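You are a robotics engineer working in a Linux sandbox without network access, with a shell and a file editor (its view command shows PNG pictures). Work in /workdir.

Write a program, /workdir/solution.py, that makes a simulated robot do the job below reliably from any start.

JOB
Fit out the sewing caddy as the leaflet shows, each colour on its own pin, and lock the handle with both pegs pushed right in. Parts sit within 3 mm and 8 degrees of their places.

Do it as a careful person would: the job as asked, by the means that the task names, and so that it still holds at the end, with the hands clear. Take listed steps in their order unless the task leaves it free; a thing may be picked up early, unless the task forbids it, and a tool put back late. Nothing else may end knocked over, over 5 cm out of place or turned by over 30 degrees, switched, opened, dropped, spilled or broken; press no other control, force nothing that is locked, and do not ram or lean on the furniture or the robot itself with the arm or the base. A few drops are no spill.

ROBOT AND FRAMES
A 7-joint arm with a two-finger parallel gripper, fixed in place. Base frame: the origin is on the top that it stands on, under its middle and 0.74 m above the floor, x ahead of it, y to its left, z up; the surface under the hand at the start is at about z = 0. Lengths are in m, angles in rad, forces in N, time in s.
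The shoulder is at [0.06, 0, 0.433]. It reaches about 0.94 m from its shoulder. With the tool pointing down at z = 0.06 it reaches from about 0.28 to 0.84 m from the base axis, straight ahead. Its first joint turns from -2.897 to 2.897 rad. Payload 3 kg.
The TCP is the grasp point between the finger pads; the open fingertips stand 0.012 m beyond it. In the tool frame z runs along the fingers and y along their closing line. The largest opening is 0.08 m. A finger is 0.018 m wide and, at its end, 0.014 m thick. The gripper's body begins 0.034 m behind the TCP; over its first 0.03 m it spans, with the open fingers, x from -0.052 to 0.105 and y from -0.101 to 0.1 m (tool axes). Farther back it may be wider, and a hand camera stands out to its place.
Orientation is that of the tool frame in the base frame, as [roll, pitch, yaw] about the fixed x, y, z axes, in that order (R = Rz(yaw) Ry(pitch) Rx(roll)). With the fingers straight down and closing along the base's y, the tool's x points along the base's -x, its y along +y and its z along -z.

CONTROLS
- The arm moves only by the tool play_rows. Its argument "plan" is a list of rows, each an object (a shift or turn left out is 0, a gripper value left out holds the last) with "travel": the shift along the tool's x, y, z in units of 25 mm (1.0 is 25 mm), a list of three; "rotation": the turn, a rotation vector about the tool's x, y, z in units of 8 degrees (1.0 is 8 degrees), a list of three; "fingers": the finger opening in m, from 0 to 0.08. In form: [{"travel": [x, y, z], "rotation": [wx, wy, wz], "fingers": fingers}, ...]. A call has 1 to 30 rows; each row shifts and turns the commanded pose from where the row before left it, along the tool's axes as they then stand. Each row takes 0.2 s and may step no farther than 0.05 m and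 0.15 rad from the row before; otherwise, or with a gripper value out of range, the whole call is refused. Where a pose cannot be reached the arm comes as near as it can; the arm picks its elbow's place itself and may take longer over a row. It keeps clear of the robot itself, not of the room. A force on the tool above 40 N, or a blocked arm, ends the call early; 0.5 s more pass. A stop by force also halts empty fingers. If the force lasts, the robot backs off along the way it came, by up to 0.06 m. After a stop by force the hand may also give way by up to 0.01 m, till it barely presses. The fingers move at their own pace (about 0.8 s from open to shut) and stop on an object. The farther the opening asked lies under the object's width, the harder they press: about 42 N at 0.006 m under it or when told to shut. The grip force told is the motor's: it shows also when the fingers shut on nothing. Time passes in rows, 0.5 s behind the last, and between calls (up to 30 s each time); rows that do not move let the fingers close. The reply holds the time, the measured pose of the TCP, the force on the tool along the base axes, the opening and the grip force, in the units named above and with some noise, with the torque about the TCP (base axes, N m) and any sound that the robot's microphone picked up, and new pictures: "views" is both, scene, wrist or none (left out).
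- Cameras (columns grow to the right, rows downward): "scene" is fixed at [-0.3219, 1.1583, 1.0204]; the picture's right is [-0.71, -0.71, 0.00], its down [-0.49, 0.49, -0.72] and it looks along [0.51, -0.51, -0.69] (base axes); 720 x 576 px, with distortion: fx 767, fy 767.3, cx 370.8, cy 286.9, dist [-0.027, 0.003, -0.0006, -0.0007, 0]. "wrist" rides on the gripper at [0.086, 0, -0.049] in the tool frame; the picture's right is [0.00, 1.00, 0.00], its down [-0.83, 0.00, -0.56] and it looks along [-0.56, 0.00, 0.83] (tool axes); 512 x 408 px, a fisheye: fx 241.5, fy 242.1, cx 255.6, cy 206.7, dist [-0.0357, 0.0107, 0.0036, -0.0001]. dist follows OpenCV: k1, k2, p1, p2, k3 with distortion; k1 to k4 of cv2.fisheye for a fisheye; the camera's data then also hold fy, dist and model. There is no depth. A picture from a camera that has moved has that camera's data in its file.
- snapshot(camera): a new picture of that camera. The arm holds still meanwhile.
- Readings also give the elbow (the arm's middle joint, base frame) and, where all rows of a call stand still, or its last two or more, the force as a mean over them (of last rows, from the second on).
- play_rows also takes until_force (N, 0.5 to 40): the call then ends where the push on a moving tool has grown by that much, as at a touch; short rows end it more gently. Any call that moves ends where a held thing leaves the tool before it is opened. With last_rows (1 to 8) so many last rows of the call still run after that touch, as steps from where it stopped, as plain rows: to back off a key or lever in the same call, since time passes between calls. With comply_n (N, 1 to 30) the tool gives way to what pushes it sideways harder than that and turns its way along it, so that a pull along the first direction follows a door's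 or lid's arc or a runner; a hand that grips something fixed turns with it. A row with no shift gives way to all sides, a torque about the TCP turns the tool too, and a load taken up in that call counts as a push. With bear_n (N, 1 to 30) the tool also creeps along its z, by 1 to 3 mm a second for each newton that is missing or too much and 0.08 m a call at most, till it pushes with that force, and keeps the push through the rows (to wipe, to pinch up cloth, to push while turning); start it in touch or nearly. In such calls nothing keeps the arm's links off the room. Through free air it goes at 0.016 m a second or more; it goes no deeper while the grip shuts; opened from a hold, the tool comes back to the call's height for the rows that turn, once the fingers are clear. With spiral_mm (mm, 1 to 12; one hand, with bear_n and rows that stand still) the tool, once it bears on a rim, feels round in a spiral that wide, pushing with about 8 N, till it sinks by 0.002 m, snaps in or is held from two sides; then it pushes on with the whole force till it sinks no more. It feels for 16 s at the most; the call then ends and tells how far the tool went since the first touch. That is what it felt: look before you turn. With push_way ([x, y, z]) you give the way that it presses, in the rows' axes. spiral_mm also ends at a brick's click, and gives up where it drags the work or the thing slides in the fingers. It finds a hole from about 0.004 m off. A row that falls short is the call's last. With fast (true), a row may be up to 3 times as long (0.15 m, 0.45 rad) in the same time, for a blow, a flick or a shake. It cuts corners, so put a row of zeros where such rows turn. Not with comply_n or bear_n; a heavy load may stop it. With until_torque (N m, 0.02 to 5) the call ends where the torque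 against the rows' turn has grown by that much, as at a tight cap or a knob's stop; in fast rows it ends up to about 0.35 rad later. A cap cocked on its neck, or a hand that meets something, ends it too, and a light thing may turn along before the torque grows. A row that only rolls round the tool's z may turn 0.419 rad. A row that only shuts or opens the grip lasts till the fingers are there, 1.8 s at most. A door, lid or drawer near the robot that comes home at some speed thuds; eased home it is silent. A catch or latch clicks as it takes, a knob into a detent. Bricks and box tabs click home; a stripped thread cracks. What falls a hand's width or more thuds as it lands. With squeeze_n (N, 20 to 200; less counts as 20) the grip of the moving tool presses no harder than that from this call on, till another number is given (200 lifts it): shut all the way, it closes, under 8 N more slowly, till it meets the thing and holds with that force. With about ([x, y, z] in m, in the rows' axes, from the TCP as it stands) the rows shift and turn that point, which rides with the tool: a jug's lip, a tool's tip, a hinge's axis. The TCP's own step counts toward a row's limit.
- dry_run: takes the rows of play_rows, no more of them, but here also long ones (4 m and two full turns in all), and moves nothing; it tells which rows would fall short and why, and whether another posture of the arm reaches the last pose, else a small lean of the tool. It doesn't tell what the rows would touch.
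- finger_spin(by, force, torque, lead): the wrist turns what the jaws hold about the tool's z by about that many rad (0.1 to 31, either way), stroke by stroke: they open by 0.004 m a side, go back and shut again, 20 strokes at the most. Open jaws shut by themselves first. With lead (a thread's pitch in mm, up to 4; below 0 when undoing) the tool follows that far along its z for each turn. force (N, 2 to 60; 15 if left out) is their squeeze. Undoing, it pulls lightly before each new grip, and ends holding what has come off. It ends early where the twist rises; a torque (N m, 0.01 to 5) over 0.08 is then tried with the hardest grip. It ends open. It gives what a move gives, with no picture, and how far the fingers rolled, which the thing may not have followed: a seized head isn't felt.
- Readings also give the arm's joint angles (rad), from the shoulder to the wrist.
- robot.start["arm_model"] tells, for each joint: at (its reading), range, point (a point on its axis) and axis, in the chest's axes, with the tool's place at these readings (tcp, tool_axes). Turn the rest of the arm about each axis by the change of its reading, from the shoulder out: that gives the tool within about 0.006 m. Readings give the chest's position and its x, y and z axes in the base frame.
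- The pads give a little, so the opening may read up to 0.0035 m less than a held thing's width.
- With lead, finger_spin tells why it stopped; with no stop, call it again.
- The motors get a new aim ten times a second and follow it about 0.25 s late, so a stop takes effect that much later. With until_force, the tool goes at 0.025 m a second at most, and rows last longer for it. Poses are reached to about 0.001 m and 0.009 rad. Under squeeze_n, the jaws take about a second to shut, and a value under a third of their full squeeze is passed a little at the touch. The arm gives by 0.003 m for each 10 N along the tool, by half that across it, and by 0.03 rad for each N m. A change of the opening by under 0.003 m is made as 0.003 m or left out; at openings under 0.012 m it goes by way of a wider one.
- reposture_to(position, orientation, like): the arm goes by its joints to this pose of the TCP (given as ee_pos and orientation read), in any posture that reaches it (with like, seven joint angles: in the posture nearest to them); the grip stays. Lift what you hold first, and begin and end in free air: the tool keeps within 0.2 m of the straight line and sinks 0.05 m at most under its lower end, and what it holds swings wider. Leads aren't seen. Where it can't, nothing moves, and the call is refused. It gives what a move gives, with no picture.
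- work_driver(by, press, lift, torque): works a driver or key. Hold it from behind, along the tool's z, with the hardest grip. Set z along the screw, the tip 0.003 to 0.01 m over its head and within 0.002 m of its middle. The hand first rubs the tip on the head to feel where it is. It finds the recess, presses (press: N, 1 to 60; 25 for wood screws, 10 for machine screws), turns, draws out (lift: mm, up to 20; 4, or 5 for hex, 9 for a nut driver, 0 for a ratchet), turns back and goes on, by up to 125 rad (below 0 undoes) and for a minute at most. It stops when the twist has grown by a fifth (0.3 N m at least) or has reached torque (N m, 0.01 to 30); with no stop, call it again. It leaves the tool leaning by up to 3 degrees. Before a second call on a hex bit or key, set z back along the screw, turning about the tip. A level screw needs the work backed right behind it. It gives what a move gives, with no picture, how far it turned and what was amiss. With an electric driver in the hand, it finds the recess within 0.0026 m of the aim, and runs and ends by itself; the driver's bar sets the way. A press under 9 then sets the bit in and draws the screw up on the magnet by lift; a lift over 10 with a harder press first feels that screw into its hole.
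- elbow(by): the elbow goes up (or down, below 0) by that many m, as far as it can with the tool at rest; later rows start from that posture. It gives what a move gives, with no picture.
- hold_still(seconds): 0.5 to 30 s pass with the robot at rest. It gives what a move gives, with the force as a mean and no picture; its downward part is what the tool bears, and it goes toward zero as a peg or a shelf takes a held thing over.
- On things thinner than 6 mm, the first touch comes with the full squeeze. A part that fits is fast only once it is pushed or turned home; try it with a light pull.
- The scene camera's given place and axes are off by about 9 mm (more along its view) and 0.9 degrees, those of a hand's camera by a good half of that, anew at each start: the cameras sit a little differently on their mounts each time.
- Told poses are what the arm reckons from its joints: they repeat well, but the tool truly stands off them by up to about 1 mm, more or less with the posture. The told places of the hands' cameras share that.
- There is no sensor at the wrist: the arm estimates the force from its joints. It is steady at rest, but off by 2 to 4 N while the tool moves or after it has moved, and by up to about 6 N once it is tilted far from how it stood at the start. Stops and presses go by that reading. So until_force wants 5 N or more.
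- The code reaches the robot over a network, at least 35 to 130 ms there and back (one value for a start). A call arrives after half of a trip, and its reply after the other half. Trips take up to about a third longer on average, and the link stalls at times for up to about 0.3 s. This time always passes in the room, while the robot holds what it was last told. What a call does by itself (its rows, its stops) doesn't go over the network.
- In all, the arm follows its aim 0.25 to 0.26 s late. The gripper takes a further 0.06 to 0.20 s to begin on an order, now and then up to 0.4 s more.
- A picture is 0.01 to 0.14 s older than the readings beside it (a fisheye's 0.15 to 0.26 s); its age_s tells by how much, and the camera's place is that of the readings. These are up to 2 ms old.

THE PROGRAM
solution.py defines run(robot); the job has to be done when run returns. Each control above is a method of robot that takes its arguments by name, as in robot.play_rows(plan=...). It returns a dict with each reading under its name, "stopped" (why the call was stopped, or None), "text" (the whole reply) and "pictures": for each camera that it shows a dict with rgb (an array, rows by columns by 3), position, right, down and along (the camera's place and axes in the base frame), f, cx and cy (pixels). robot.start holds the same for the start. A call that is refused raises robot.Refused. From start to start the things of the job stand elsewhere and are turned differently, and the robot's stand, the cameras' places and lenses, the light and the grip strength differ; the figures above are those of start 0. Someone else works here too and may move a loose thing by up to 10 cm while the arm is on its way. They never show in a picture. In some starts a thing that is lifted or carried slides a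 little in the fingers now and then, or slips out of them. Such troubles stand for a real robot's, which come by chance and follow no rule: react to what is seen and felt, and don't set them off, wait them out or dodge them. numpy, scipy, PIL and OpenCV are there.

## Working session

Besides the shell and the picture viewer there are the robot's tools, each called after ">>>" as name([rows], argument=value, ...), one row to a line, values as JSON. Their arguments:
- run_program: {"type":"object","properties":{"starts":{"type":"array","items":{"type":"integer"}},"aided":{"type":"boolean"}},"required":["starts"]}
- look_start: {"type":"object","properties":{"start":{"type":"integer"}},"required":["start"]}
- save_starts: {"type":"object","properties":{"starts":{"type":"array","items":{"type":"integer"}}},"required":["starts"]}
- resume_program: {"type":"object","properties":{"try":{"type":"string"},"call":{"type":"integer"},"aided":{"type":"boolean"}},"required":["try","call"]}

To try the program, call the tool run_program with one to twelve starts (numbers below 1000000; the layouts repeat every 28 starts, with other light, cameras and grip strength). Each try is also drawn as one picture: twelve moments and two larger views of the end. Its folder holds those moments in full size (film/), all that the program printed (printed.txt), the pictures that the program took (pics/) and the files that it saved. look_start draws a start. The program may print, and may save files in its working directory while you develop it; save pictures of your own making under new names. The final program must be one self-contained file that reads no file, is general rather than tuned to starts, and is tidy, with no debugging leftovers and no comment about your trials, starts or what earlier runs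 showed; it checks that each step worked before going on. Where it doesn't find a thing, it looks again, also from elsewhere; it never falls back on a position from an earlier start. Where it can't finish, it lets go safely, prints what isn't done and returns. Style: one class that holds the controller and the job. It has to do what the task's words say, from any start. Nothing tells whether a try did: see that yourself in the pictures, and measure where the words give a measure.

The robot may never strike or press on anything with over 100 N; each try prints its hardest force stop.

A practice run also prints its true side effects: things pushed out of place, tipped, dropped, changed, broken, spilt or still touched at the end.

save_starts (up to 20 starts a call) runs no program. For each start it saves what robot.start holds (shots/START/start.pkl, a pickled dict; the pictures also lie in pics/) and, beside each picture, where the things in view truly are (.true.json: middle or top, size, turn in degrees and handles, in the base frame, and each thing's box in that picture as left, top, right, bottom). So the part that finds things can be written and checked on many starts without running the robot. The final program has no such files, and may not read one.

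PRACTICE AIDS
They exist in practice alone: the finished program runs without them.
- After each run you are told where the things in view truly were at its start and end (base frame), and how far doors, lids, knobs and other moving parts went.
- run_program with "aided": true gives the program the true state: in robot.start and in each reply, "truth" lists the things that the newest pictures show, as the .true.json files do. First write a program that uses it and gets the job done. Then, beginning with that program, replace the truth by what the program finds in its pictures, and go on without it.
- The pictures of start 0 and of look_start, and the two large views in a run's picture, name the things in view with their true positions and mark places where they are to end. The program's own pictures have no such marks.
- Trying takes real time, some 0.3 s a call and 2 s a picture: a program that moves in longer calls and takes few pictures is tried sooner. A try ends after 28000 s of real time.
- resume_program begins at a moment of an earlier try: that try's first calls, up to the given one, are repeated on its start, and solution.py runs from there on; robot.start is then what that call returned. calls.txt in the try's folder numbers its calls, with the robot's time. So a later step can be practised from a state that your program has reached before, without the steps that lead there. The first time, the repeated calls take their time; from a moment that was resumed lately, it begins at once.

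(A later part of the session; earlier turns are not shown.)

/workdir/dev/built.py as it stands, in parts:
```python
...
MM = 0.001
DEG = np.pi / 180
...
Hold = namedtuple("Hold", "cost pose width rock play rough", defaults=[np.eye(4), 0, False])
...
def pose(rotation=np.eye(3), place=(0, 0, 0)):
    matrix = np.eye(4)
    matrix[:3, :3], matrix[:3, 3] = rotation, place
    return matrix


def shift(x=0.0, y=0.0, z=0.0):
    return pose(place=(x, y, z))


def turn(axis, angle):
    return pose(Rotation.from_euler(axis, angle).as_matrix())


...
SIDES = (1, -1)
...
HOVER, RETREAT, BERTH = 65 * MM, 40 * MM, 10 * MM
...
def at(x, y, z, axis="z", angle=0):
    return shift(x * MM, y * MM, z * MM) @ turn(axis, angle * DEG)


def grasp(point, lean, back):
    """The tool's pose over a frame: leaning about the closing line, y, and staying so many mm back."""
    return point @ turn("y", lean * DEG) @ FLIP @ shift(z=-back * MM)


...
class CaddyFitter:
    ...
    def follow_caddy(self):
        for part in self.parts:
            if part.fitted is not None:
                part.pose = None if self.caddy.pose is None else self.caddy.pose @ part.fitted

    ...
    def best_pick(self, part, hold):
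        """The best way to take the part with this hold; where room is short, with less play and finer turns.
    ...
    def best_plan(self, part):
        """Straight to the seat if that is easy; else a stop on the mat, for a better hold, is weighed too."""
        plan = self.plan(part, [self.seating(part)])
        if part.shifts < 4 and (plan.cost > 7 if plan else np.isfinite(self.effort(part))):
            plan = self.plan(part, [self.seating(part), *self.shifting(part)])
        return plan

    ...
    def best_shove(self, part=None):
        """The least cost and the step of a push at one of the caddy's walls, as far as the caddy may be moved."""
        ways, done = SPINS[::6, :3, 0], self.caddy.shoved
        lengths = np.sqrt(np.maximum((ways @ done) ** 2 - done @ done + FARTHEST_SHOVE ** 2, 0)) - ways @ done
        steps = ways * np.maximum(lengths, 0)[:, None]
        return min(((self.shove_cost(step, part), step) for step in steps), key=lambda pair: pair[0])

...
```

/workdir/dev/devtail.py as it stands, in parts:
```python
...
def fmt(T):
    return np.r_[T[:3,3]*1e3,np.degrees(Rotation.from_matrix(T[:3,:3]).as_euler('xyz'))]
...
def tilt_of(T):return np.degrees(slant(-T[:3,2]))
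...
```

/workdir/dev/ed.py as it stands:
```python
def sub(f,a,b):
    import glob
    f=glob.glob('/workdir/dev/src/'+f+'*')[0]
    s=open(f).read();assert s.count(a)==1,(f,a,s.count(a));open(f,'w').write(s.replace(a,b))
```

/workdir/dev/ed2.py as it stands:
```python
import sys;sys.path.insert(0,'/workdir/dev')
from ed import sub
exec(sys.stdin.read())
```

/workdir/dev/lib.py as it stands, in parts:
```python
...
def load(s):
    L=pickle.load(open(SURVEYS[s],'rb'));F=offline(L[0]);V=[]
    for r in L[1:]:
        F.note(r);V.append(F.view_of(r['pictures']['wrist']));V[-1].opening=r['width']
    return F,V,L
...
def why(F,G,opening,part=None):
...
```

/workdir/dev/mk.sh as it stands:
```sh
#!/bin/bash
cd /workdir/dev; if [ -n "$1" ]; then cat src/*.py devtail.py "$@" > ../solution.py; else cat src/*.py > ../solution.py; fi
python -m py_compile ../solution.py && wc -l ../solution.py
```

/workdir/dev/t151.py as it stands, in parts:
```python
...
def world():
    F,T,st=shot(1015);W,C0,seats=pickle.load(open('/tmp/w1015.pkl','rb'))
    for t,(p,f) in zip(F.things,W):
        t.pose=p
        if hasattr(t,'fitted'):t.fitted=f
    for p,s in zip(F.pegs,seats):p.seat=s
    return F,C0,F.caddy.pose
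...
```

View /workdir/pics/a.png

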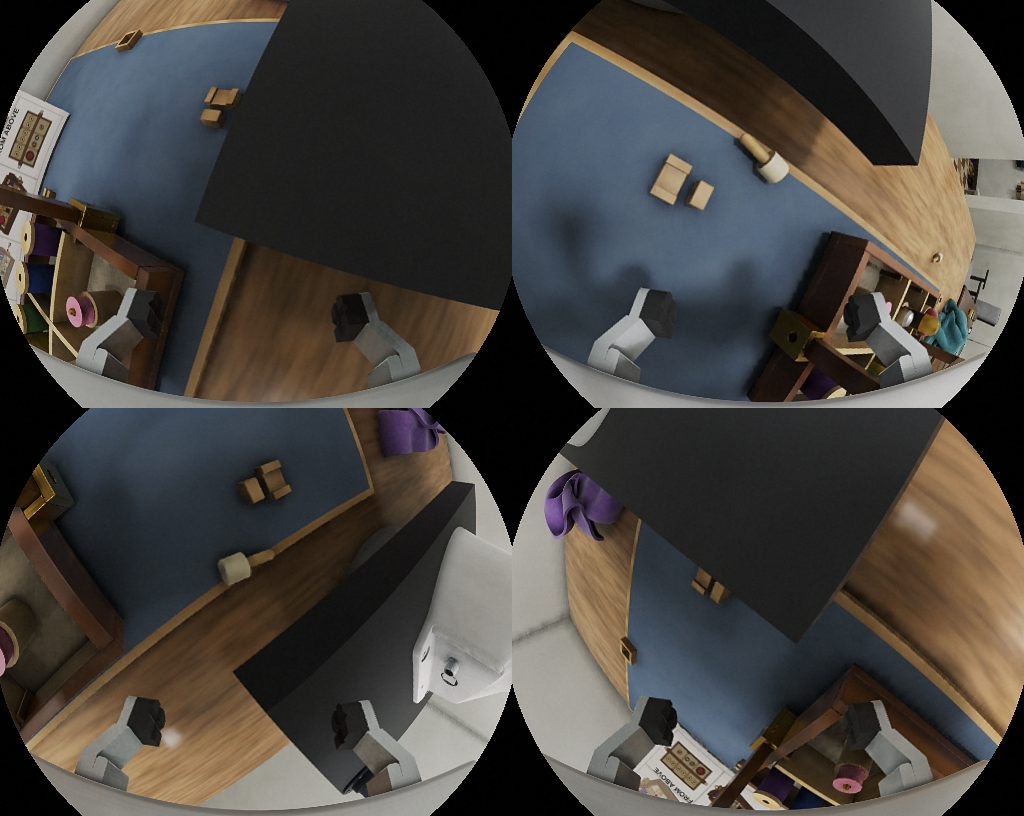

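```bash
cd /workdir/dev; cat > t154.py <<'E'
from t151 import *
F,C0,C1=world();P=F.pegs[0]
for C in (C1,C0@shift(-.045)):
  F.caddy.pose=C;F.follow_caddy()
  for roll,skew,back in ((135,0,10),(130,0,10),(135,0,8.5),(300,12,12)):
    s=-1 if roll<200 else 1
    G=P.pose@turn('z',roll*DEG)@grasp(at(0,0,20,'x',90*s)@turn('z',skew*DEG),0,back)
    print(roll,skew,back)
    for nm,g in (('goal',G),('.2',G@shift(z=-HOVER*.2)),('.5',G@shift(z=-HOVER*.5)),('1',G@shift(z=-HOVER)),('lift',shift(z=.04)@G)):
        print('   ',nm,why(F,g,.0435,P))
E
OMP_NUM_THREADS=1 timeout 560 python t154.py
```

```text
135 0 10
    goal m0.37 q4 2.67 palm/caddy -3@[  0 101 -45]; palm/handle -4@[ -10  101 -108]; tips/mat -1@[-9 36 12]; tips/table 2@[-9 36 12]
    .2 m0.36 q4 2.68 palm/caddy 1@[-10 101 -45]; palm/handle -5@[   0  101 -108]
    .5 m0.35 q4 2.68 palm/caddy 1@[-20 101 -45]; palm/handle -5@[  0 101 -87]
    1 m0.35 q4 2.69 palm/handle -5@[ 10 101 -66]
    lift m0.29 q4 2.75 palm/handle -4@[ -10  101 -108]
130 0 10
    goal m0.26 q4 2.77 palm/caddy -3@[  0 101 -45]; palm/pedestal 8@[ 76 -13 -48]; palm/handle -4@[ -20  101 -108]; tips/mat -0@[-9 36 12]
    .2 m0.31 q4 2.72 palm/caddy -0@[-10 101 -45]; palm/handle -5@[ -10  101 -108]
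    .5 m0.31 q4 2.73 palm/caddy 8@[-20 101 -45]; palm/handle -5@[-10 101 -87]
    1 m0.29 q4 2.74 palm/handle -5@[-10 101 -55]
    lift m0.25 q4 2.78 palm/handle -4@[ -20  101 -108]
135 0 8.5
    goal m0.37 q4 2.67 palm/mat 7@[-52  17 -43]; palm/caddy -3@[  0 101 -45]; palm/handle -4@[ -10  101 -108]; tips/mat -2@[-9 32 12]; tips/table 1@[-9 36 12]
    .2 m0.36 q4 2.68 palm/caddy -0@[  0 101 -45]; palm/handle -5@[   0  101 -108]
    .5 m0.35 q4 2.68 palm/caddy 2@[-20 101 -45]; palm/handle -5@[  0 101 -87]
    1 m0.35 q4 2.69 palm/handle -5@[  0 101 -55]
    lift m0.29 q4 2.75 palm/handle -5@[ -10  101 -108]
300 12 12
    goal m0.16 q4 2.87 palm/mat 5@[108  13 -48]; palm/caddy -1@[ 20 -94 -34]; palm/pedestal 5@[-52  17 -43]; tips/mat 2@[ 9 36 12]
    .2 m0.15 q4 2.89 palm/caddy 4@[ 20 -94 -34]
    .5 m0.13 q4 2.90 palm/handle 6@[  20 -101 -108]
    1 m0.18 q4 2.85 palm/handle 4@[ 20 -90 -87]
    lift m0.08 q4 2.96 
135 0 10
    goal m0.37 q4 2.67 palm/caddy -0@[-20 101 -76]; palm/handle 1@[   0  101 -108]; tips/mat -1@[-9 36 12]; tips/table 2@[-9 36 12]
    .2 m0.36 q4 2.68 palm/caddy 2@[-20 101 -66]; palm/handle 1@[  10  101 -108]
    .5 m0.35 q4 2.68 palm/caddy 0@[-20 101 -45]; palm/handle 0@[ 20 101 -98]
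    1 m0.35 q4 2.69 palm/handle 0@[ 20 101 -66]
    lift m0.29 q4 2.75 palm/handle 1@[   0  101 -108]
130 0 10
    goal m0.26 q4 2.77 palm/caddy 2@[ 10 101 -45]; palm/pedestal 8@[ 76 -13 -48]; palm/handle 1@[ -10  101 -108]; tips/mat -0@[-9 36 12]
    .2 m0.31 q4 2.72 palm/caddy 7@[  0 101 -45]; palm/handle 1@[   0  101 -108]
    .5 m0.31 q4 2.73 palm/caddy 8@[-20 101 -45]; palm/handle -1@[  20  101 -108]
    1 m0.29 q4 2.74 palm/handle -1@[ 20 101 -76]
    lift m0.25 q4 2.78 palm/handle 1@[ -10  101 -108]
135 0 8.5
    goal m0.37 q4 2.67 palm/mat 7@[-52  17 -43]; palm/caddy 1@[-20 101 -76]; palm/handle 1@[   0  101 -108]; tips/mat -2@[-9 32 12]; tips/table 1@[-9 36 12]
    .2 m0.36 q4 2.68 palm/caddy 0@[-20 101 -66]; palm/handle 1@[  10  101 -108]
    .5 m0.35 q4 2.68 palm/caddy 0@[-20 101 -45]; palm/handle 0@[ 20 101 -98]
    1 m0.35 q4 2.69 palm/handle 0@[ 20 101 -66]
    lift m0.29 q4 2.75 palm/handle 1@[   0  101 -108]
300 12 12
    goal m0.16 q4 2.87 palm/mat 5@[108  13 -48]; palm/caddy 2@[  20 -101  -45]; palm/pedestal 5@[-52  17 -43]; tips/mat 2@[ 9 36 12]
    .2 m0.15 q4 2.89 palm/caddy 8@[ 20 -94 -34]
    .5 m0.13 q4 2.90 palm/handle 5@[  20 -101 -108]
    1 m0.18 q4 2.85 palm/handle 4@[  20 -101  -87]
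    lift m0.08 q4 2.96 
```

```bash
cd /workdir/dev; cat > t155.py <<'E'
from t151 import *
F,C0,C1=world();P=F.pegs[0]
for name,C in (('shoved',C1),('shoved45',C0@shift(-.045)),('start',C0)):
  F.caddy.pose=C;F.follow_caddy();t=time.time();print(name)
  for tip,skew,(back,aside),sweep,s in product((0,4,-4,8,-8),(0,12,-12),((8.5,0),(10,0),(10,4),(10,-4)),(0,8,-8,16,-16),SIDES):
    over=grasp(at(aside,0,20,'x',90*s)@turn('z',skew*DEG)@turn('x',tip*DEG),0,back)
    h=Hold(0,over,40*MM,at(0,0,sweep),2*abs(sweep)*MM,rough=True);w=F.best_pick(P,h)
    if np.isfinite(w.cost):print(tip,skew,back,aside,sweep,s,'%.1f'%w.cost,'tilt %.0f'%tilt_of(w.where@over),flush=True)
  print(time.time()-t)
E
OMP_NUM_THREADS=1 timeout 560 python t155.py
```

```text
shoved
0 0 10 4 -16 -1 9.0 tilt 40
0 12 10 4 -8 -1 9.9 tilt 30
0 12 10 4 -16 -1 13.9 tilt 30
4 12 10 0 -16 -1 7.7 tilt 30
4 12 10 4 -16 -1 7.0 tilt 30
-4 0 8.5 0 -16 -1 13.4 tilt 35
-4 0 10 0 -8 -1 6.7 tilt 45
-4 0 10 0 -16 -1 5.7 tilt 45
-4 0 10 4 -8 -1 4.1 tilt 45
-4 0 10 4 -16 -1 14.5 tilt 35
-4 12 10 4 -16 1 8.9 tilt 30
-8 0 10 4 0 -1 5.2 tilt 45
-8 0 10 4 -8 -1 5.7 tilt 45
-8 0 10 4 -16 -1 11.2 tilt 50
21.320455312728882
shoved45
0 0 10 4 -8 -1 5.6 tilt 45
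0 0 10 4 -16 -1 8.6 tilt 40
0 12 10 4 0 -1 10.2 tilt 30
0 12 10 4 -8 -1 9.9 tilt 30
0 12 10 4 -16 -1 13.9 tilt 30
4 12 10 0 -8 -1 8.0 tilt 30
4 12 10 0 -16 -1 7.7 tilt 30
4 12 10 4 -8 -1 7.1 tilt 30
4 12 10 4 -16 -1 5.9 tilt 45
-4 0 8.5 0 -16 -1 13.4 tilt 35
-4 0 10 0 0 -1 10.1 tilt 40
-4 0 10 0 -8 -1 6.1 tilt 45
-4 0 10 0 -16 -1 5.7 tilt 45
-4 0 10 4 0 -1 4.8 tilt 45
-4 0 10 4 -8 -1 4.0 tilt 45
-4 0 10 4 -16 -1 14.5 tilt 35
-4 12 10 0 -8 1 7.9 tilt 30
-4 12 10 4 -16 1 8.9 tilt 30
8 12 10 4 -16 -1 6.9 tilt 30
-8 0 10 4 0 -1 5.1 tilt 45
-8 0 10 4 8 -1 6.7 tilt 45
-8 0 10 4 -8 -1 5.7 tilt 45
-8 0 10 4 -16 -1 11.2 tilt 50
21.513134717941284
start
22.589792490005493
```

```bash
cd /workdir/dev; python ed2.py <<'E'
sub('20_','''    offsets = [(5, 0), (8.5, 0), (8, 5), (8, -5)]
    for skew, sweep, s, (back, aside) in product((0, 12, -12), (0, 16, -16), SIDES, offsets):
        over = grasp(at(aside, 0, 20, "x", 90 * s) @ turn("z", skew * DEG), 0, back)
        holds.append(Hold(3 + abs(skew) / 6 + abs(sweep) / 8 + abs(aside) / 5, over, 40 * MM,
''','''    offsets = [(5, 0, 0), (8.5, 0, 0), (8, 5, 0), (8, -5, 0), *product([10], (4, -4), (0, 5, -5))]
    for skew, sweep, s, (back, aside, tip) in product((0, 12, -12), (0, 16, -16), SIDES, offsets):
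        over = grasp(at(aside, 0, 20, "x", 90 * s) @ turn("z", skew * DEG) @ turn("x", tip * DEG), 0, back)
        holds.append(Hold(3 + abs(skew) / 6 + abs(sweep) / 8 + abs(aside) / 5 + 2 * (back > 9), over, 40 * MM,
''')
E
./mk.sh; cat > t156.py <<'E'
from t151 import *
F,C0,C1=world();P=F.pegs[0]
for name,C in (('shoved',C1),('start',C0)):
  F.caddy.pose=C;F.follow_caddy();t=time.time();print(name)
  p=F.best_plan(P);print(p and (p.cost,fmt(p.hold.pose),p.pick.cost,p.errand.cost),time.time()-t,flush=True)
F.caddy.shoved=np.zeros(3);t=time.time();print(F.best_shove(P),time.time()-t)
E
OMP_NUM_THREADS=1 timeout 560 python t156.py; cat /workdir/runs/058_start1015/printed.txt; python - <<'E'
import json,glob
for s in (1015,371,315,7):
    f=glob.glob(f'/workdir/shots/{s}/pics/*scene*.true.json')
    if f:
        T=json.load(open(f[0]));T=T['things'] if isinstance(T,dict) else T
        print(s,[(t['name'],t.get('middle') or t.get('top')) for t in T if 'peg' in t['name'] or 'caddy' in t['name']])
E
```

```text
1809 ../solution.py
shoved
(np.float64(20.438063800010035), array([ 4.  ,  9.96, 19.13, 85.  ,  0.  ,  0.  ]), np.float64(5.892355474208793), 7.0) 41.90157961845398
start
None 20.08762764930725
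(np.float64(30.066888836993428), array([-0.04,  0.  ,  0.  ])) 98.19016146659851
Trying again: there is no way to grasp the peg.
Trying again: there is no way to grasp the peg.
Trying again: there is no way to grasp the peg.
Trying again: there is no way to grasp the peg.
Trying again: there is no way to grasp the peg.
Trying again: there is no way to grasp the peg.
Trying again: there is no way to grasp the peg.
Trying again: there is no way to grasp the peg.
Trying again: there is no way to grasp the peg.
Trying again: there is no way to grasp the peg.
Trying again: there is no way to grasp the peg.
Trying again: there is no way to grasp the peg.
Trying again: there is no way to grasp the peg.
Giving up: no attempt is left.
Not fitted: peg, peg.
1015 [('sewing caddy', None), ('locking peg', None)]
371 [('sewing caddy', None), ('locking peg', None)]
315 [('sewing caddy', None), ('locking peg', None)]
7 [('sewing caddy', None), ('locking peg', None)]
```

```bash
cd /workdir/dev; diff /tmp/plain_058.py ../solution.py; python - <<'E'
import json,glob
for s in (1015,371,315,7):
    f=glob.glob(f'/workdir/shots/{s}/pics/*scene*.true.json')
    if f:
        T=json.load(open(f[0]));T=T['things'] if isinstance(T,dict) else T
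        print(s,[t for t in T if 'peg' in t['name'] or 'caddy' in t['name']])
E
```

```text
504,507c504,507
<     offsets = [(5, 0), (8.5, 0), (8, 5), (8, -5)]
<     for skew, sweep, s, (back, aside) in product((0, 12, -12), (0, 16, -16), SIDES, offsets):
<         over = grasp(at(aside, 0, 20, "x", 90 * s) @ turn("z", skew * DEG), 0, back)
<         holds.append(Hold(3 + abs(skew) / 6 + abs(sweep) / 8 + abs(aside) / 5, over, 40 * MM,
---
>     offsets = [(5, 0, 0), (8.5, 0, 0), (8, 5, 0), (8, -5, 0), *product([10], (4, -4), (0, 5, -5))]
>     for skew, sweep, s, (back, aside, tip) in product((0, 12, -12), (0, 16, -16), SIDES, offsets):
>         over = grasp(at(aside, 0, 20, "x", 90 * s) @ turn("z", skew * DEG) @ turn("x", tip * DEG), 0, back)
>         holds.append(Hold(3 + abs(skew) / 6 + abs(sweep) / 8 + abs(aside) / 5 + 2 * (back > 9), over, 40 * MM,
513,514c513,514
<     """Holds for a handle that has fallen over: by an arm."""
<     return [Hold(3 + back / 5, grasp(at(140.5 * s, 0, z, "z", 90), lean * t, back), 10 * MM, rough=True)
---
>     """Holds for a handle that has fallen over or leans away: by an arm."""
>     return [Hold(5 + back / 5, grasp(at(140.5 * s, 0, z, "z", 90), lean * t, back), 10 * MM, rough=True)
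1155c1155
<                    for yaw in range(-21, 22, 3) for roll in (0, 30, -30, 60, -60, 75, -75, 90, -90, 105, -105)]
---
>                    for yaw in range(-21, 22, 3) for s in SIDES for roll in s * np.array([3, 10, 30, 60, 75, 90, 105])]
1339c1339
<         return part.holds + part.rescues * int(part.pose[2, 2] < 0.95)
---
>         return part.holds + part.rescues * int(part.pose[2, 2] < 0.95 or part.shape is HANDLE)
1015 [{'name': 'sewing caddy', 'centre': [0.278, 0.35, 0.042], 'size': [0.302, 0.18, 0.066], 'yaw': -90.0, 'tilt': 0, 'foot_top_z': [0.009, 0.075], 'box': [301, 272, 475, 426]}, {'name': 'locking peg', 'centre': [0.12, 0.579, 0.009], 'size': [0.04, 0.018, 0.018], 'yaw': 121.0, 'tilt': 2, 'foot_top_z': [-0.001, 0.019], 'box': [389, 481, 402, 507]}]
371 [{'name': 'sewing caddy', 'centre': [0.278, 0.35, 0.042], 'size': [0.302, 0.18, 0.066], 'yaw': -90.0, 'tilt': 0, 'foot_top_z': [0.009, 0.075], 'box': [309, 260, 494, 417]}, {'name': 'locking peg', 'centre': [0.12, 0.579, 0.009], 'size': [0.04, 0.018, 0.018], 'yaw': 121.0, 'tilt': 2, 'foot_top_z': [-0.001, 0.019], 'box': [364, 472, 377, 498]}]
315 [{'name': 'sewing caddy', 'centre': [0.278, 0.35, 0.042], 'size': [0.302, 0.18, 0.066], 'yaw': -90.0, 'tilt': 0, 'foot_top_z': [0.009, 0.075], 'box': [303, 262, 518, 426]}, {'name': 'locking peg', 'centre': [0.12, 0.579, 0.009], 'size': [0.04, 0.018, 0.018], 'yaw': 121.0, 'tilt': 2, 'foot_top_z': [-0.001, 0.019], 'box': [391, 493, 409, 528]}]
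7 [{'name': 'sewing caddy', 'centre': [0.278, 0.35, 0.042], 'size': [0.302, 0.18, 0.066], 'yaw': -90.0, 'tilt': 0, 'foot_top_z': [0.009, 0.075], 'box': [277, 248, 502, 392]}, {'name': 'locking peg', 'centre': [0.12, 0.579, 0.009], 'size': [0.04, 0.018, 0.018], 'yaw': 121.0, 'tilt': 2, 'foot_top_z': [-0.001, 0.019], 'box': [251, 501, 269, 515]}]
```

```bash
cd /workdir/dev; cp -r src /tmp/src_ctx15a; ./mk.sh x_all.py; cat x_all.py
```

```text
1917 ../solution.py
def run(robot):dev_run(robot)
```

>>> run_program(starts=[1015,1011], aided=true)

```text
start 1015: the program ran to its end; ended at 1586 s after 630 calls; force stops 0; side effects: none; picture: runs/060_start1015/film.png
truly, at the start (base frame, m): sewing caddy middle [0.278, 0.35, 0.042], turned -90.0 degrees; long divider middle [0.433, 0.35, 0.027], turned -90.0 degrees; cross divider middle [0.373, 0.625, 0.027], turned 0.0 degrees; cross divider middle [0.373, 0.565, 0.027], turned 0.0 degrees; red cotton reel middle [0.394, 0.074, 0.035], turned -1.0 degrees; orange cotton reel middle [0.261, 0.157, 0.035], turned 83.0 degrees; yellow cotton reel middle [0.438, 0.075, 0.035], turned -90.0 degrees; green cotton reel middle [0.363, 0.14, 0.035], turned -90.0 degrees; blue cotton reel middle [0.288, 0.075, 0.035], turned -90.0 degrees; purple cotton reel middle [0.438, 0.14, 0.035], turned -90.0 degrees; wound bobbin middle [0.348, 0.068, 0.015], turned 115.0 degrees; pincushion middle [0.307, -0.024, 0.034], turned -50.0 degrees; needle case middle [0.428, 0.01, 0.046], turned -90.0 degrees; steel thimble middle [0.395, -0.033, 0.01], turned -9.0 degrees; carrying handle middle [0.328, 0.688, 0.072], turned 0.0 degrees; locking peg middle [0.12, 0.579, 0.009], turned 121.0 degrees
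truly, at the end (base frame, m): sewing caddy middle [0.278, 0.388, 0.042], turned -90.0 degrees; long divider middle [0.278, 0.387, 0.047], turned -90.0 degrees; cross divider middle [0.278, 0.429, 0.047], turned 0.0 degrees; cross divider middle [0.278, 0.346, 0.047], turned 0.0 degrees; red cotton reel middle [0.321, 0.49, 0.055], turned 103.0 degrees; orange cotton reel middle [0.322, 0.451, 0.055], turned 124.0 degrees; yellow cotton reel middle [0.321, 0.406, 0.055], turned -104.0 degrees; green cotton reel middle [0.321, 0.369, 0.055], turned -33.0 degrees; blue cotton reel middle [0.321, 0.323, 0.055], turned -15.0 degrees; purple cotton reel middle [0.321, 0.285, 0.055], turned -46.0 degrees; wound bobbin middle [0.237, 0.305, 0.065], turned 161.0 degrees; pincushion middle [0.236, 0.469, 0.058], turned 70.0 degrees; needle case middle [0.236, 0.405, 0.066], turned 60.0 degrees; steel thimble middle [0.237, 0.366, 0.067], turned -155.0 degrees; carrying handle middle [0.278, 0.387, 0.088], turned -90.0 degrees; locking peg middle [0.277, 0.535, 0.045], turned 90.0 degrees
The caddy is fitted out and its handle locked.

start 1011: the program ran to its end; ended at 1211 s after 327 calls; force stops 0; side effects: none; picture: runs/060_start1011/film.png
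truly, at the start (base frame, m): sewing caddy middle [0.278, 0.5, 0.042], turned -90.0 degrees; long divider middle [0.433, 0.5, 0.027], turned -90.0 degrees; cross divider middle [0.373, 0.775, 0.027], turned 0.0 degrees; cross divider middle [0.373, 0.715, 0.027], turned 0.0 degrees; red cotton reel middle [0.338, 0.248, 0.035], turned -179.0 degrees; orange cotton reel middle [0.093, 0.266, 0.026], turned 37.0 degrees; yellow cotton reel middle [0.439, 0.21, 0.035], turned -28.0 degrees; green cotton reel middle [0.285, 0.312, 0.035], turned 175.0 degrees; blue cotton reel middle [0.288, 0.225, 0.035], turned -90.0 degrees; purple cotton reel middle [0.433, 0.332, 0.035], turned -35.0 degrees; wound bobbin middle [0.385, 0.175, 0.015], turned 65.0 degrees; pincushion middle [0.213, 0.185, 0.038], turned -90.0 degrees; needle case middle [0.336, 0.199, 0.046], turned -55.0 degrees; steel thimble middle [0.337, 0.141, 0.021], turned 171.0 degrees; carrying handle middle [0.328, 0.838, 0.072], turned 0.0 degrees; locking peg middle [0.108, 0.732, 0.009], turned -17.0 degrees
truly, at the end (base frame, m): sewing caddy middle [0.278, 0.5, 0.042], turned -90.0 degrees; long divider middle [0.278, 0.5, 0.047], turned -90.0 degrees; cross divider middle [0.371, 0.745, 0.012], turned 0.0 degrees; cross divider middle [0.278, 0.458, 0.047], turned 0.0 degrees; red cotton reel middle [0.338, 0.248, 0.035], turned -179.0 degrees; orange cotton reel middle [0.093, 0.266, 0.026], turned 37.0 degrees; yellow cotton reel middle [0.439, 0.21, 0.035], turned -28.0 degrees; green cotton reel middle [0.285, 0.312, 0.035], turned 175.0 degrees; blue cotton reel middle [0.288, 0.225, 0.035], turned -90.0 degrees; purple cotton reel middle [0.433, 0.332, 0.035], turned -35.0 degrees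; wound bobbin middle [0.385, 0.175, 0.015], turned 65.0 degrees; pincushion middle [0.213, 0.185, 0.038], turned -90.0 degrees; needle case middle [0.336, 0.199, 0.046], turned -55.0 degrees; steel thimble middle [0.337, 0.141, 0.021], turned 171.0 degrees; carrying handle middle [0.424, 0.562, 0.042], turned -90.0 degrees; locking peg middle [0.108, 0.732, 0.009], turned -17.0 degrees
Trying again: the cross divider slipped out of the fingers.
Trying again: the cross divider slipped out of the fingers.
Trying again: there is no way to grasp the cross divider.
Trying again: there is no way to grasp the cross divider.
Trying again: there is no way to grasp the cross divider.
Trying again: there is no way to grasp the cross divider.
Trying again: there is no way to grasp the cross divider.
Trying again: there is no way to grasp the cross divider.
Trying again: there is no way to grasp the cross divider.
Trying again: there is no way to grasp the cross divider.
Trying again: there is no way to grasp the cross divider.
Trying again: there is no way to grasp the cross divider.
Trying again: there is no way to grasp the cross divider.
Trying again: there is no way to grasp the cross divider.
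Trying again: there is no way to grasp the cross divider.
Trying again: there is no way to grasp the cross divider.
Giving up: no attempt is left.
Not fitted: cross divider, red reel, orange reel, yellow reel, green reel, blue reel, purple reel, pincushion, thimble, needle case, bobbin, handle, peg, peg.
```

```bash
cd /workdir/dev; ./mk.sh; grep -v "^ *$" /workdir/runs/060_start1011/trace.txt | cut -c1-220 | head -120
```

```text
1809 ../solution.py
    caddy err[0.2 0.1 0.4] tilt 0/0 dyaw 0.0 s0
    found s1 cpu 58
      long divider 0.52 err[0.6 0.2 0.6] tilt 1/0 dyaw -0.2
      cross divider 0.57 err[0.5 0.1 0.4] tilt 0/0 dyaw -0.0
      cross divider 0.58 err[0.6 0.4 0.2] tilt 1/0 dyaw 0.1
      red reel 0.55 err[ 0.4 -0.3  0.3] tilt 0/0
      orange reel 0.54 err[0.6 0.  0.1] tilt 180/0
      yellow reel 0.57 err[0.3 0.1 0.3] tilt 180/0
      green reel 0.49 err[0.3 0.  0.4] tilt 180/0
      blue reel 0.52 err[ 0.5 -0.1  0.3] tilt 0/0
      purple reel 0.51 err[0.8 0.1 0.4] tilt 180/0
      pincushion 0.53 err[ 0.  -0.3 -0. ] tilt 0/0
      thimble 0.38 err[ 1.   0.9 -0.6] tilt 6/0
      needle case 0.44 err[0.3 0.2 0.2] tilt 0/0
      bobbin 0.48 err[ 0.4 -0.1  0.1] tilt 180/0
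      handle 0.51 err[ 0.2  0.9 -0.6] tilt 1/0 dyaw -0.4
      peg 0.46 err[  25.4 -354.1    1.4] tilt 92/1
      peg 0.25 err[-2.1  0.8 -0.8] tilt 95/1
== room #35 t63 s2
  -> cpu 7
== long divider #35 t63 s3
  plan long divider cpu 1 cost 2.5 hold [  0.   0.  35. 180.   0.   0.] pick cost 2.5 tilt 8 errand 0.0
  take long divider #35 t63 s4
    track long divider  0.57 err[ 0.6 -0.1  0.7] tilt 1/0 dyaw -0.0 s5
    width 5.4 force 33.1
  insert long divider #43 t110 s6
    track caddy  0.60 err[0.6 0.4 0.4] tilt 0/0 dyaw -0.0 s7
    track long divider held 0.56 err[0.5 0.1 0.9] tilt 0/0 dyaw -0.1 s8
    track caddy  0.60 err[0.5 0.2 0.3] tilt 0/0 dyaw 0.0 s9
    track long divider held 0.57 err[ 0.9 -0.1  0.6] tilt 0/0 dyaw -0.1 s10
    release #52 t131 off [0.2 1.1 0.3] F [-2.0, 0.8, 2.9]
    track caddy  0.58 err[0.3 0.  0.3] tilt 0/0 dyaw 0.0 s11
    seat long divider 0.57 [0.9 0.4 1.6] err[1.  0.5 0.5] tilt 1/0 dyaw -0.0 s12
  -> True cpu 9
== cross divider #58 t144 s13
  plan cross divider cpu 0 cost 0.1 hold [ 18.   0.  33. 180.   0.   0.] pick cost 0.0 tilt 0 errand 0.0
  take cross divider #58 t144 s14
    track cross divider  0.67 err[0.4 0.  0.4] tilt 0/0 dyaw 0.0 s15
    width 5.4 force 32.9
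  insert cross divider #66 t162 s16
      #67 play_rows stopped in row 4: the held thing left the tool; the commanded pose is   F [-0.9, 2.4, -0.2]
    LOSE cross divider slipped out of the fingers #67 t167 s17
  recover #67 t167
== cross divider #67 t167 s18
  search cross divider #67 t167 s19
    found s20 cpu 26
      cross divider 0.53 err[-0.1 -0.3 -0.1] tilt 1/0 dyaw 0.1
  plan cross divider cpu 1 cost 1.4 hold [ 60.   0.  33. 180.   0.   0.] pick cost 0.5 tilt 1 errand 0.0
  take cross divider #80 t191 s21
    track cross divider  0.65 err[-0.4 -0.1 -0. ] tilt 1/0 dyaw 0.0 s22
    width 5.4 force 33.2
  insert cross divider #88 t234 s23
    track caddy  0.56 err[0.2 0.3 0.4] tilt 0/0 dyaw 0.1 s24
    track cross divider held 0.48 err[-0.   0.2  0.7] tilt 0/0 dyaw 0.1 s25
    track caddy  0.55 err[0.4 0.3 0.5] tilt 0/0 dyaw 0.1 s26
    track cross divider held 0.48 err[-0.   0.4  1.7] tilt 0/0 dyaw 0.1 s27
    release #97 t258 off [0.4 0.4 0.2] F [-2.6, -1.4, 2.9]
    track caddy  0.57 err[0.4 0.1 0.5] tilt 0/0 dyaw 0.0 s28
    seat cross divider 0.59 [ 0.6 -0.   1.6] err[-0.4  0.6  0.5] tilt 2/0 dyaw 0.1 s29
  -> True cpu 40
== cross divider #103 t268 s30
  plan cross divider cpu 1 None
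  make_way cross divider #103 t268 s31
  plan cross divider cpu 2 cost 4.6 hold [ 60.   0.  33. 180.  20.   0.] pick cost 2.2 tilt 21 errand 0.0
  plan handle cpu 2 cost 12.3 hold [   0.    0.  118. -140.   -8.   -6.] pick cost 2.6 tilt 40 errand 7.0
  take handle #103 t268 s32
    track handle  0.53 err[ 0.2 -0.1 -0.5] tilt 1/0 dyaw 0.1 s33
    width 21.2 force 33.3
  set_down handle #111 t292 s34
    track handle held 0.48 err[-0.9  2.3 -4.6] tilt 0/6 dyaw -0.4 s35
    release #117 t308 off [184.2 -17.4   0.2] F [-0.3, 0.2, 0.8]
  search handle #119 t312 s36
    found s37 cpu 34
      handle 0.56 err[-0.6  0.1  0.1] tilt 65/65 dyaw -0.1
  -> False cpu 52
== cross divider #132 t339 s38
  plan cross divider cpu 2 cost 5.8 hold [ 60.   0.  33. 180.  20.   0.] pick cost 2.2 tilt 21 errand 0.0
  take cross divider #132 t339 s39
    track cross divider  0.59 err[ 0.5 -0.1  0.3] tilt 1/0 dyaw -0.0 s40
      #140 play_rows stopped in row 12: the held thing left the tool; the commanded pose is  F [-1.1, 0.4, -0.2]
    LOSE cross divider slipped out of the fingers #140 t391 s41
  recover #140 t391
== cross divider #142 t395 s42
  search cross divider #142 t395 s43
    found s44 cpu 35
      cross divider 0.59 err[-0.2 -0.1 -0.4] tilt 90/90 dyaw -0.1
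  plan cross divider cpu 1 None
  make_way cross divider #155 t421 s45
  plan cross divider cpu 1 None
  plan cross divider cpu 1 None
  plan cross divider cpu 1 None
  plan cross divider cpu 1 None
  plan cross divider cpu 1 None
    shove_cost [45.  0.  0.] inf cpu 0
    shove_cost [ 0. 45.  0.] inf cpu 4
    shove_cost [-45.   0.   0.] inf cpu 3
    shove_cost [ -0. -45.   0.] inf cpu 0
    FAIL there is no way to grasp the cross divider
  recover #155 t421
== cross divider #155 t421 s46
  search cross divider #155 t421 s47
    found s48 cpu 1
      cross divider 0.61 err[-0.1 -0.  -0. ] tilt 89/90 dyaw -0.1
  plan cross divider cpu 1 None
  make_way cross divider #168 t478 s49
  plan cross divider cpu 1 None
  plan cross divider cpu 1 None
  plan cross divider cpu 1 None
  plan cross divider cpu 1 None
  plan cross divider cpu 1 None
    shove_cost [45.  0.  0.] inf cpu 0
    shove_cost [ 0. 45.  0.] inf cpu 5
    shove_cost [-45.   0.   0.] inf cpu 5
    shove_cost [ -0. -45.   0.] inf cpu 0
    FAIL there is no way to grasp the cross divider
  recover #168 t478
== cross divider #168 t478 s50
  search cross divider #168 t478 s51
    found s52 cpu 1
      cross divider 0.61 err[-0.2  0.   0.2] tilt 88/90 dyaw -0.1
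```

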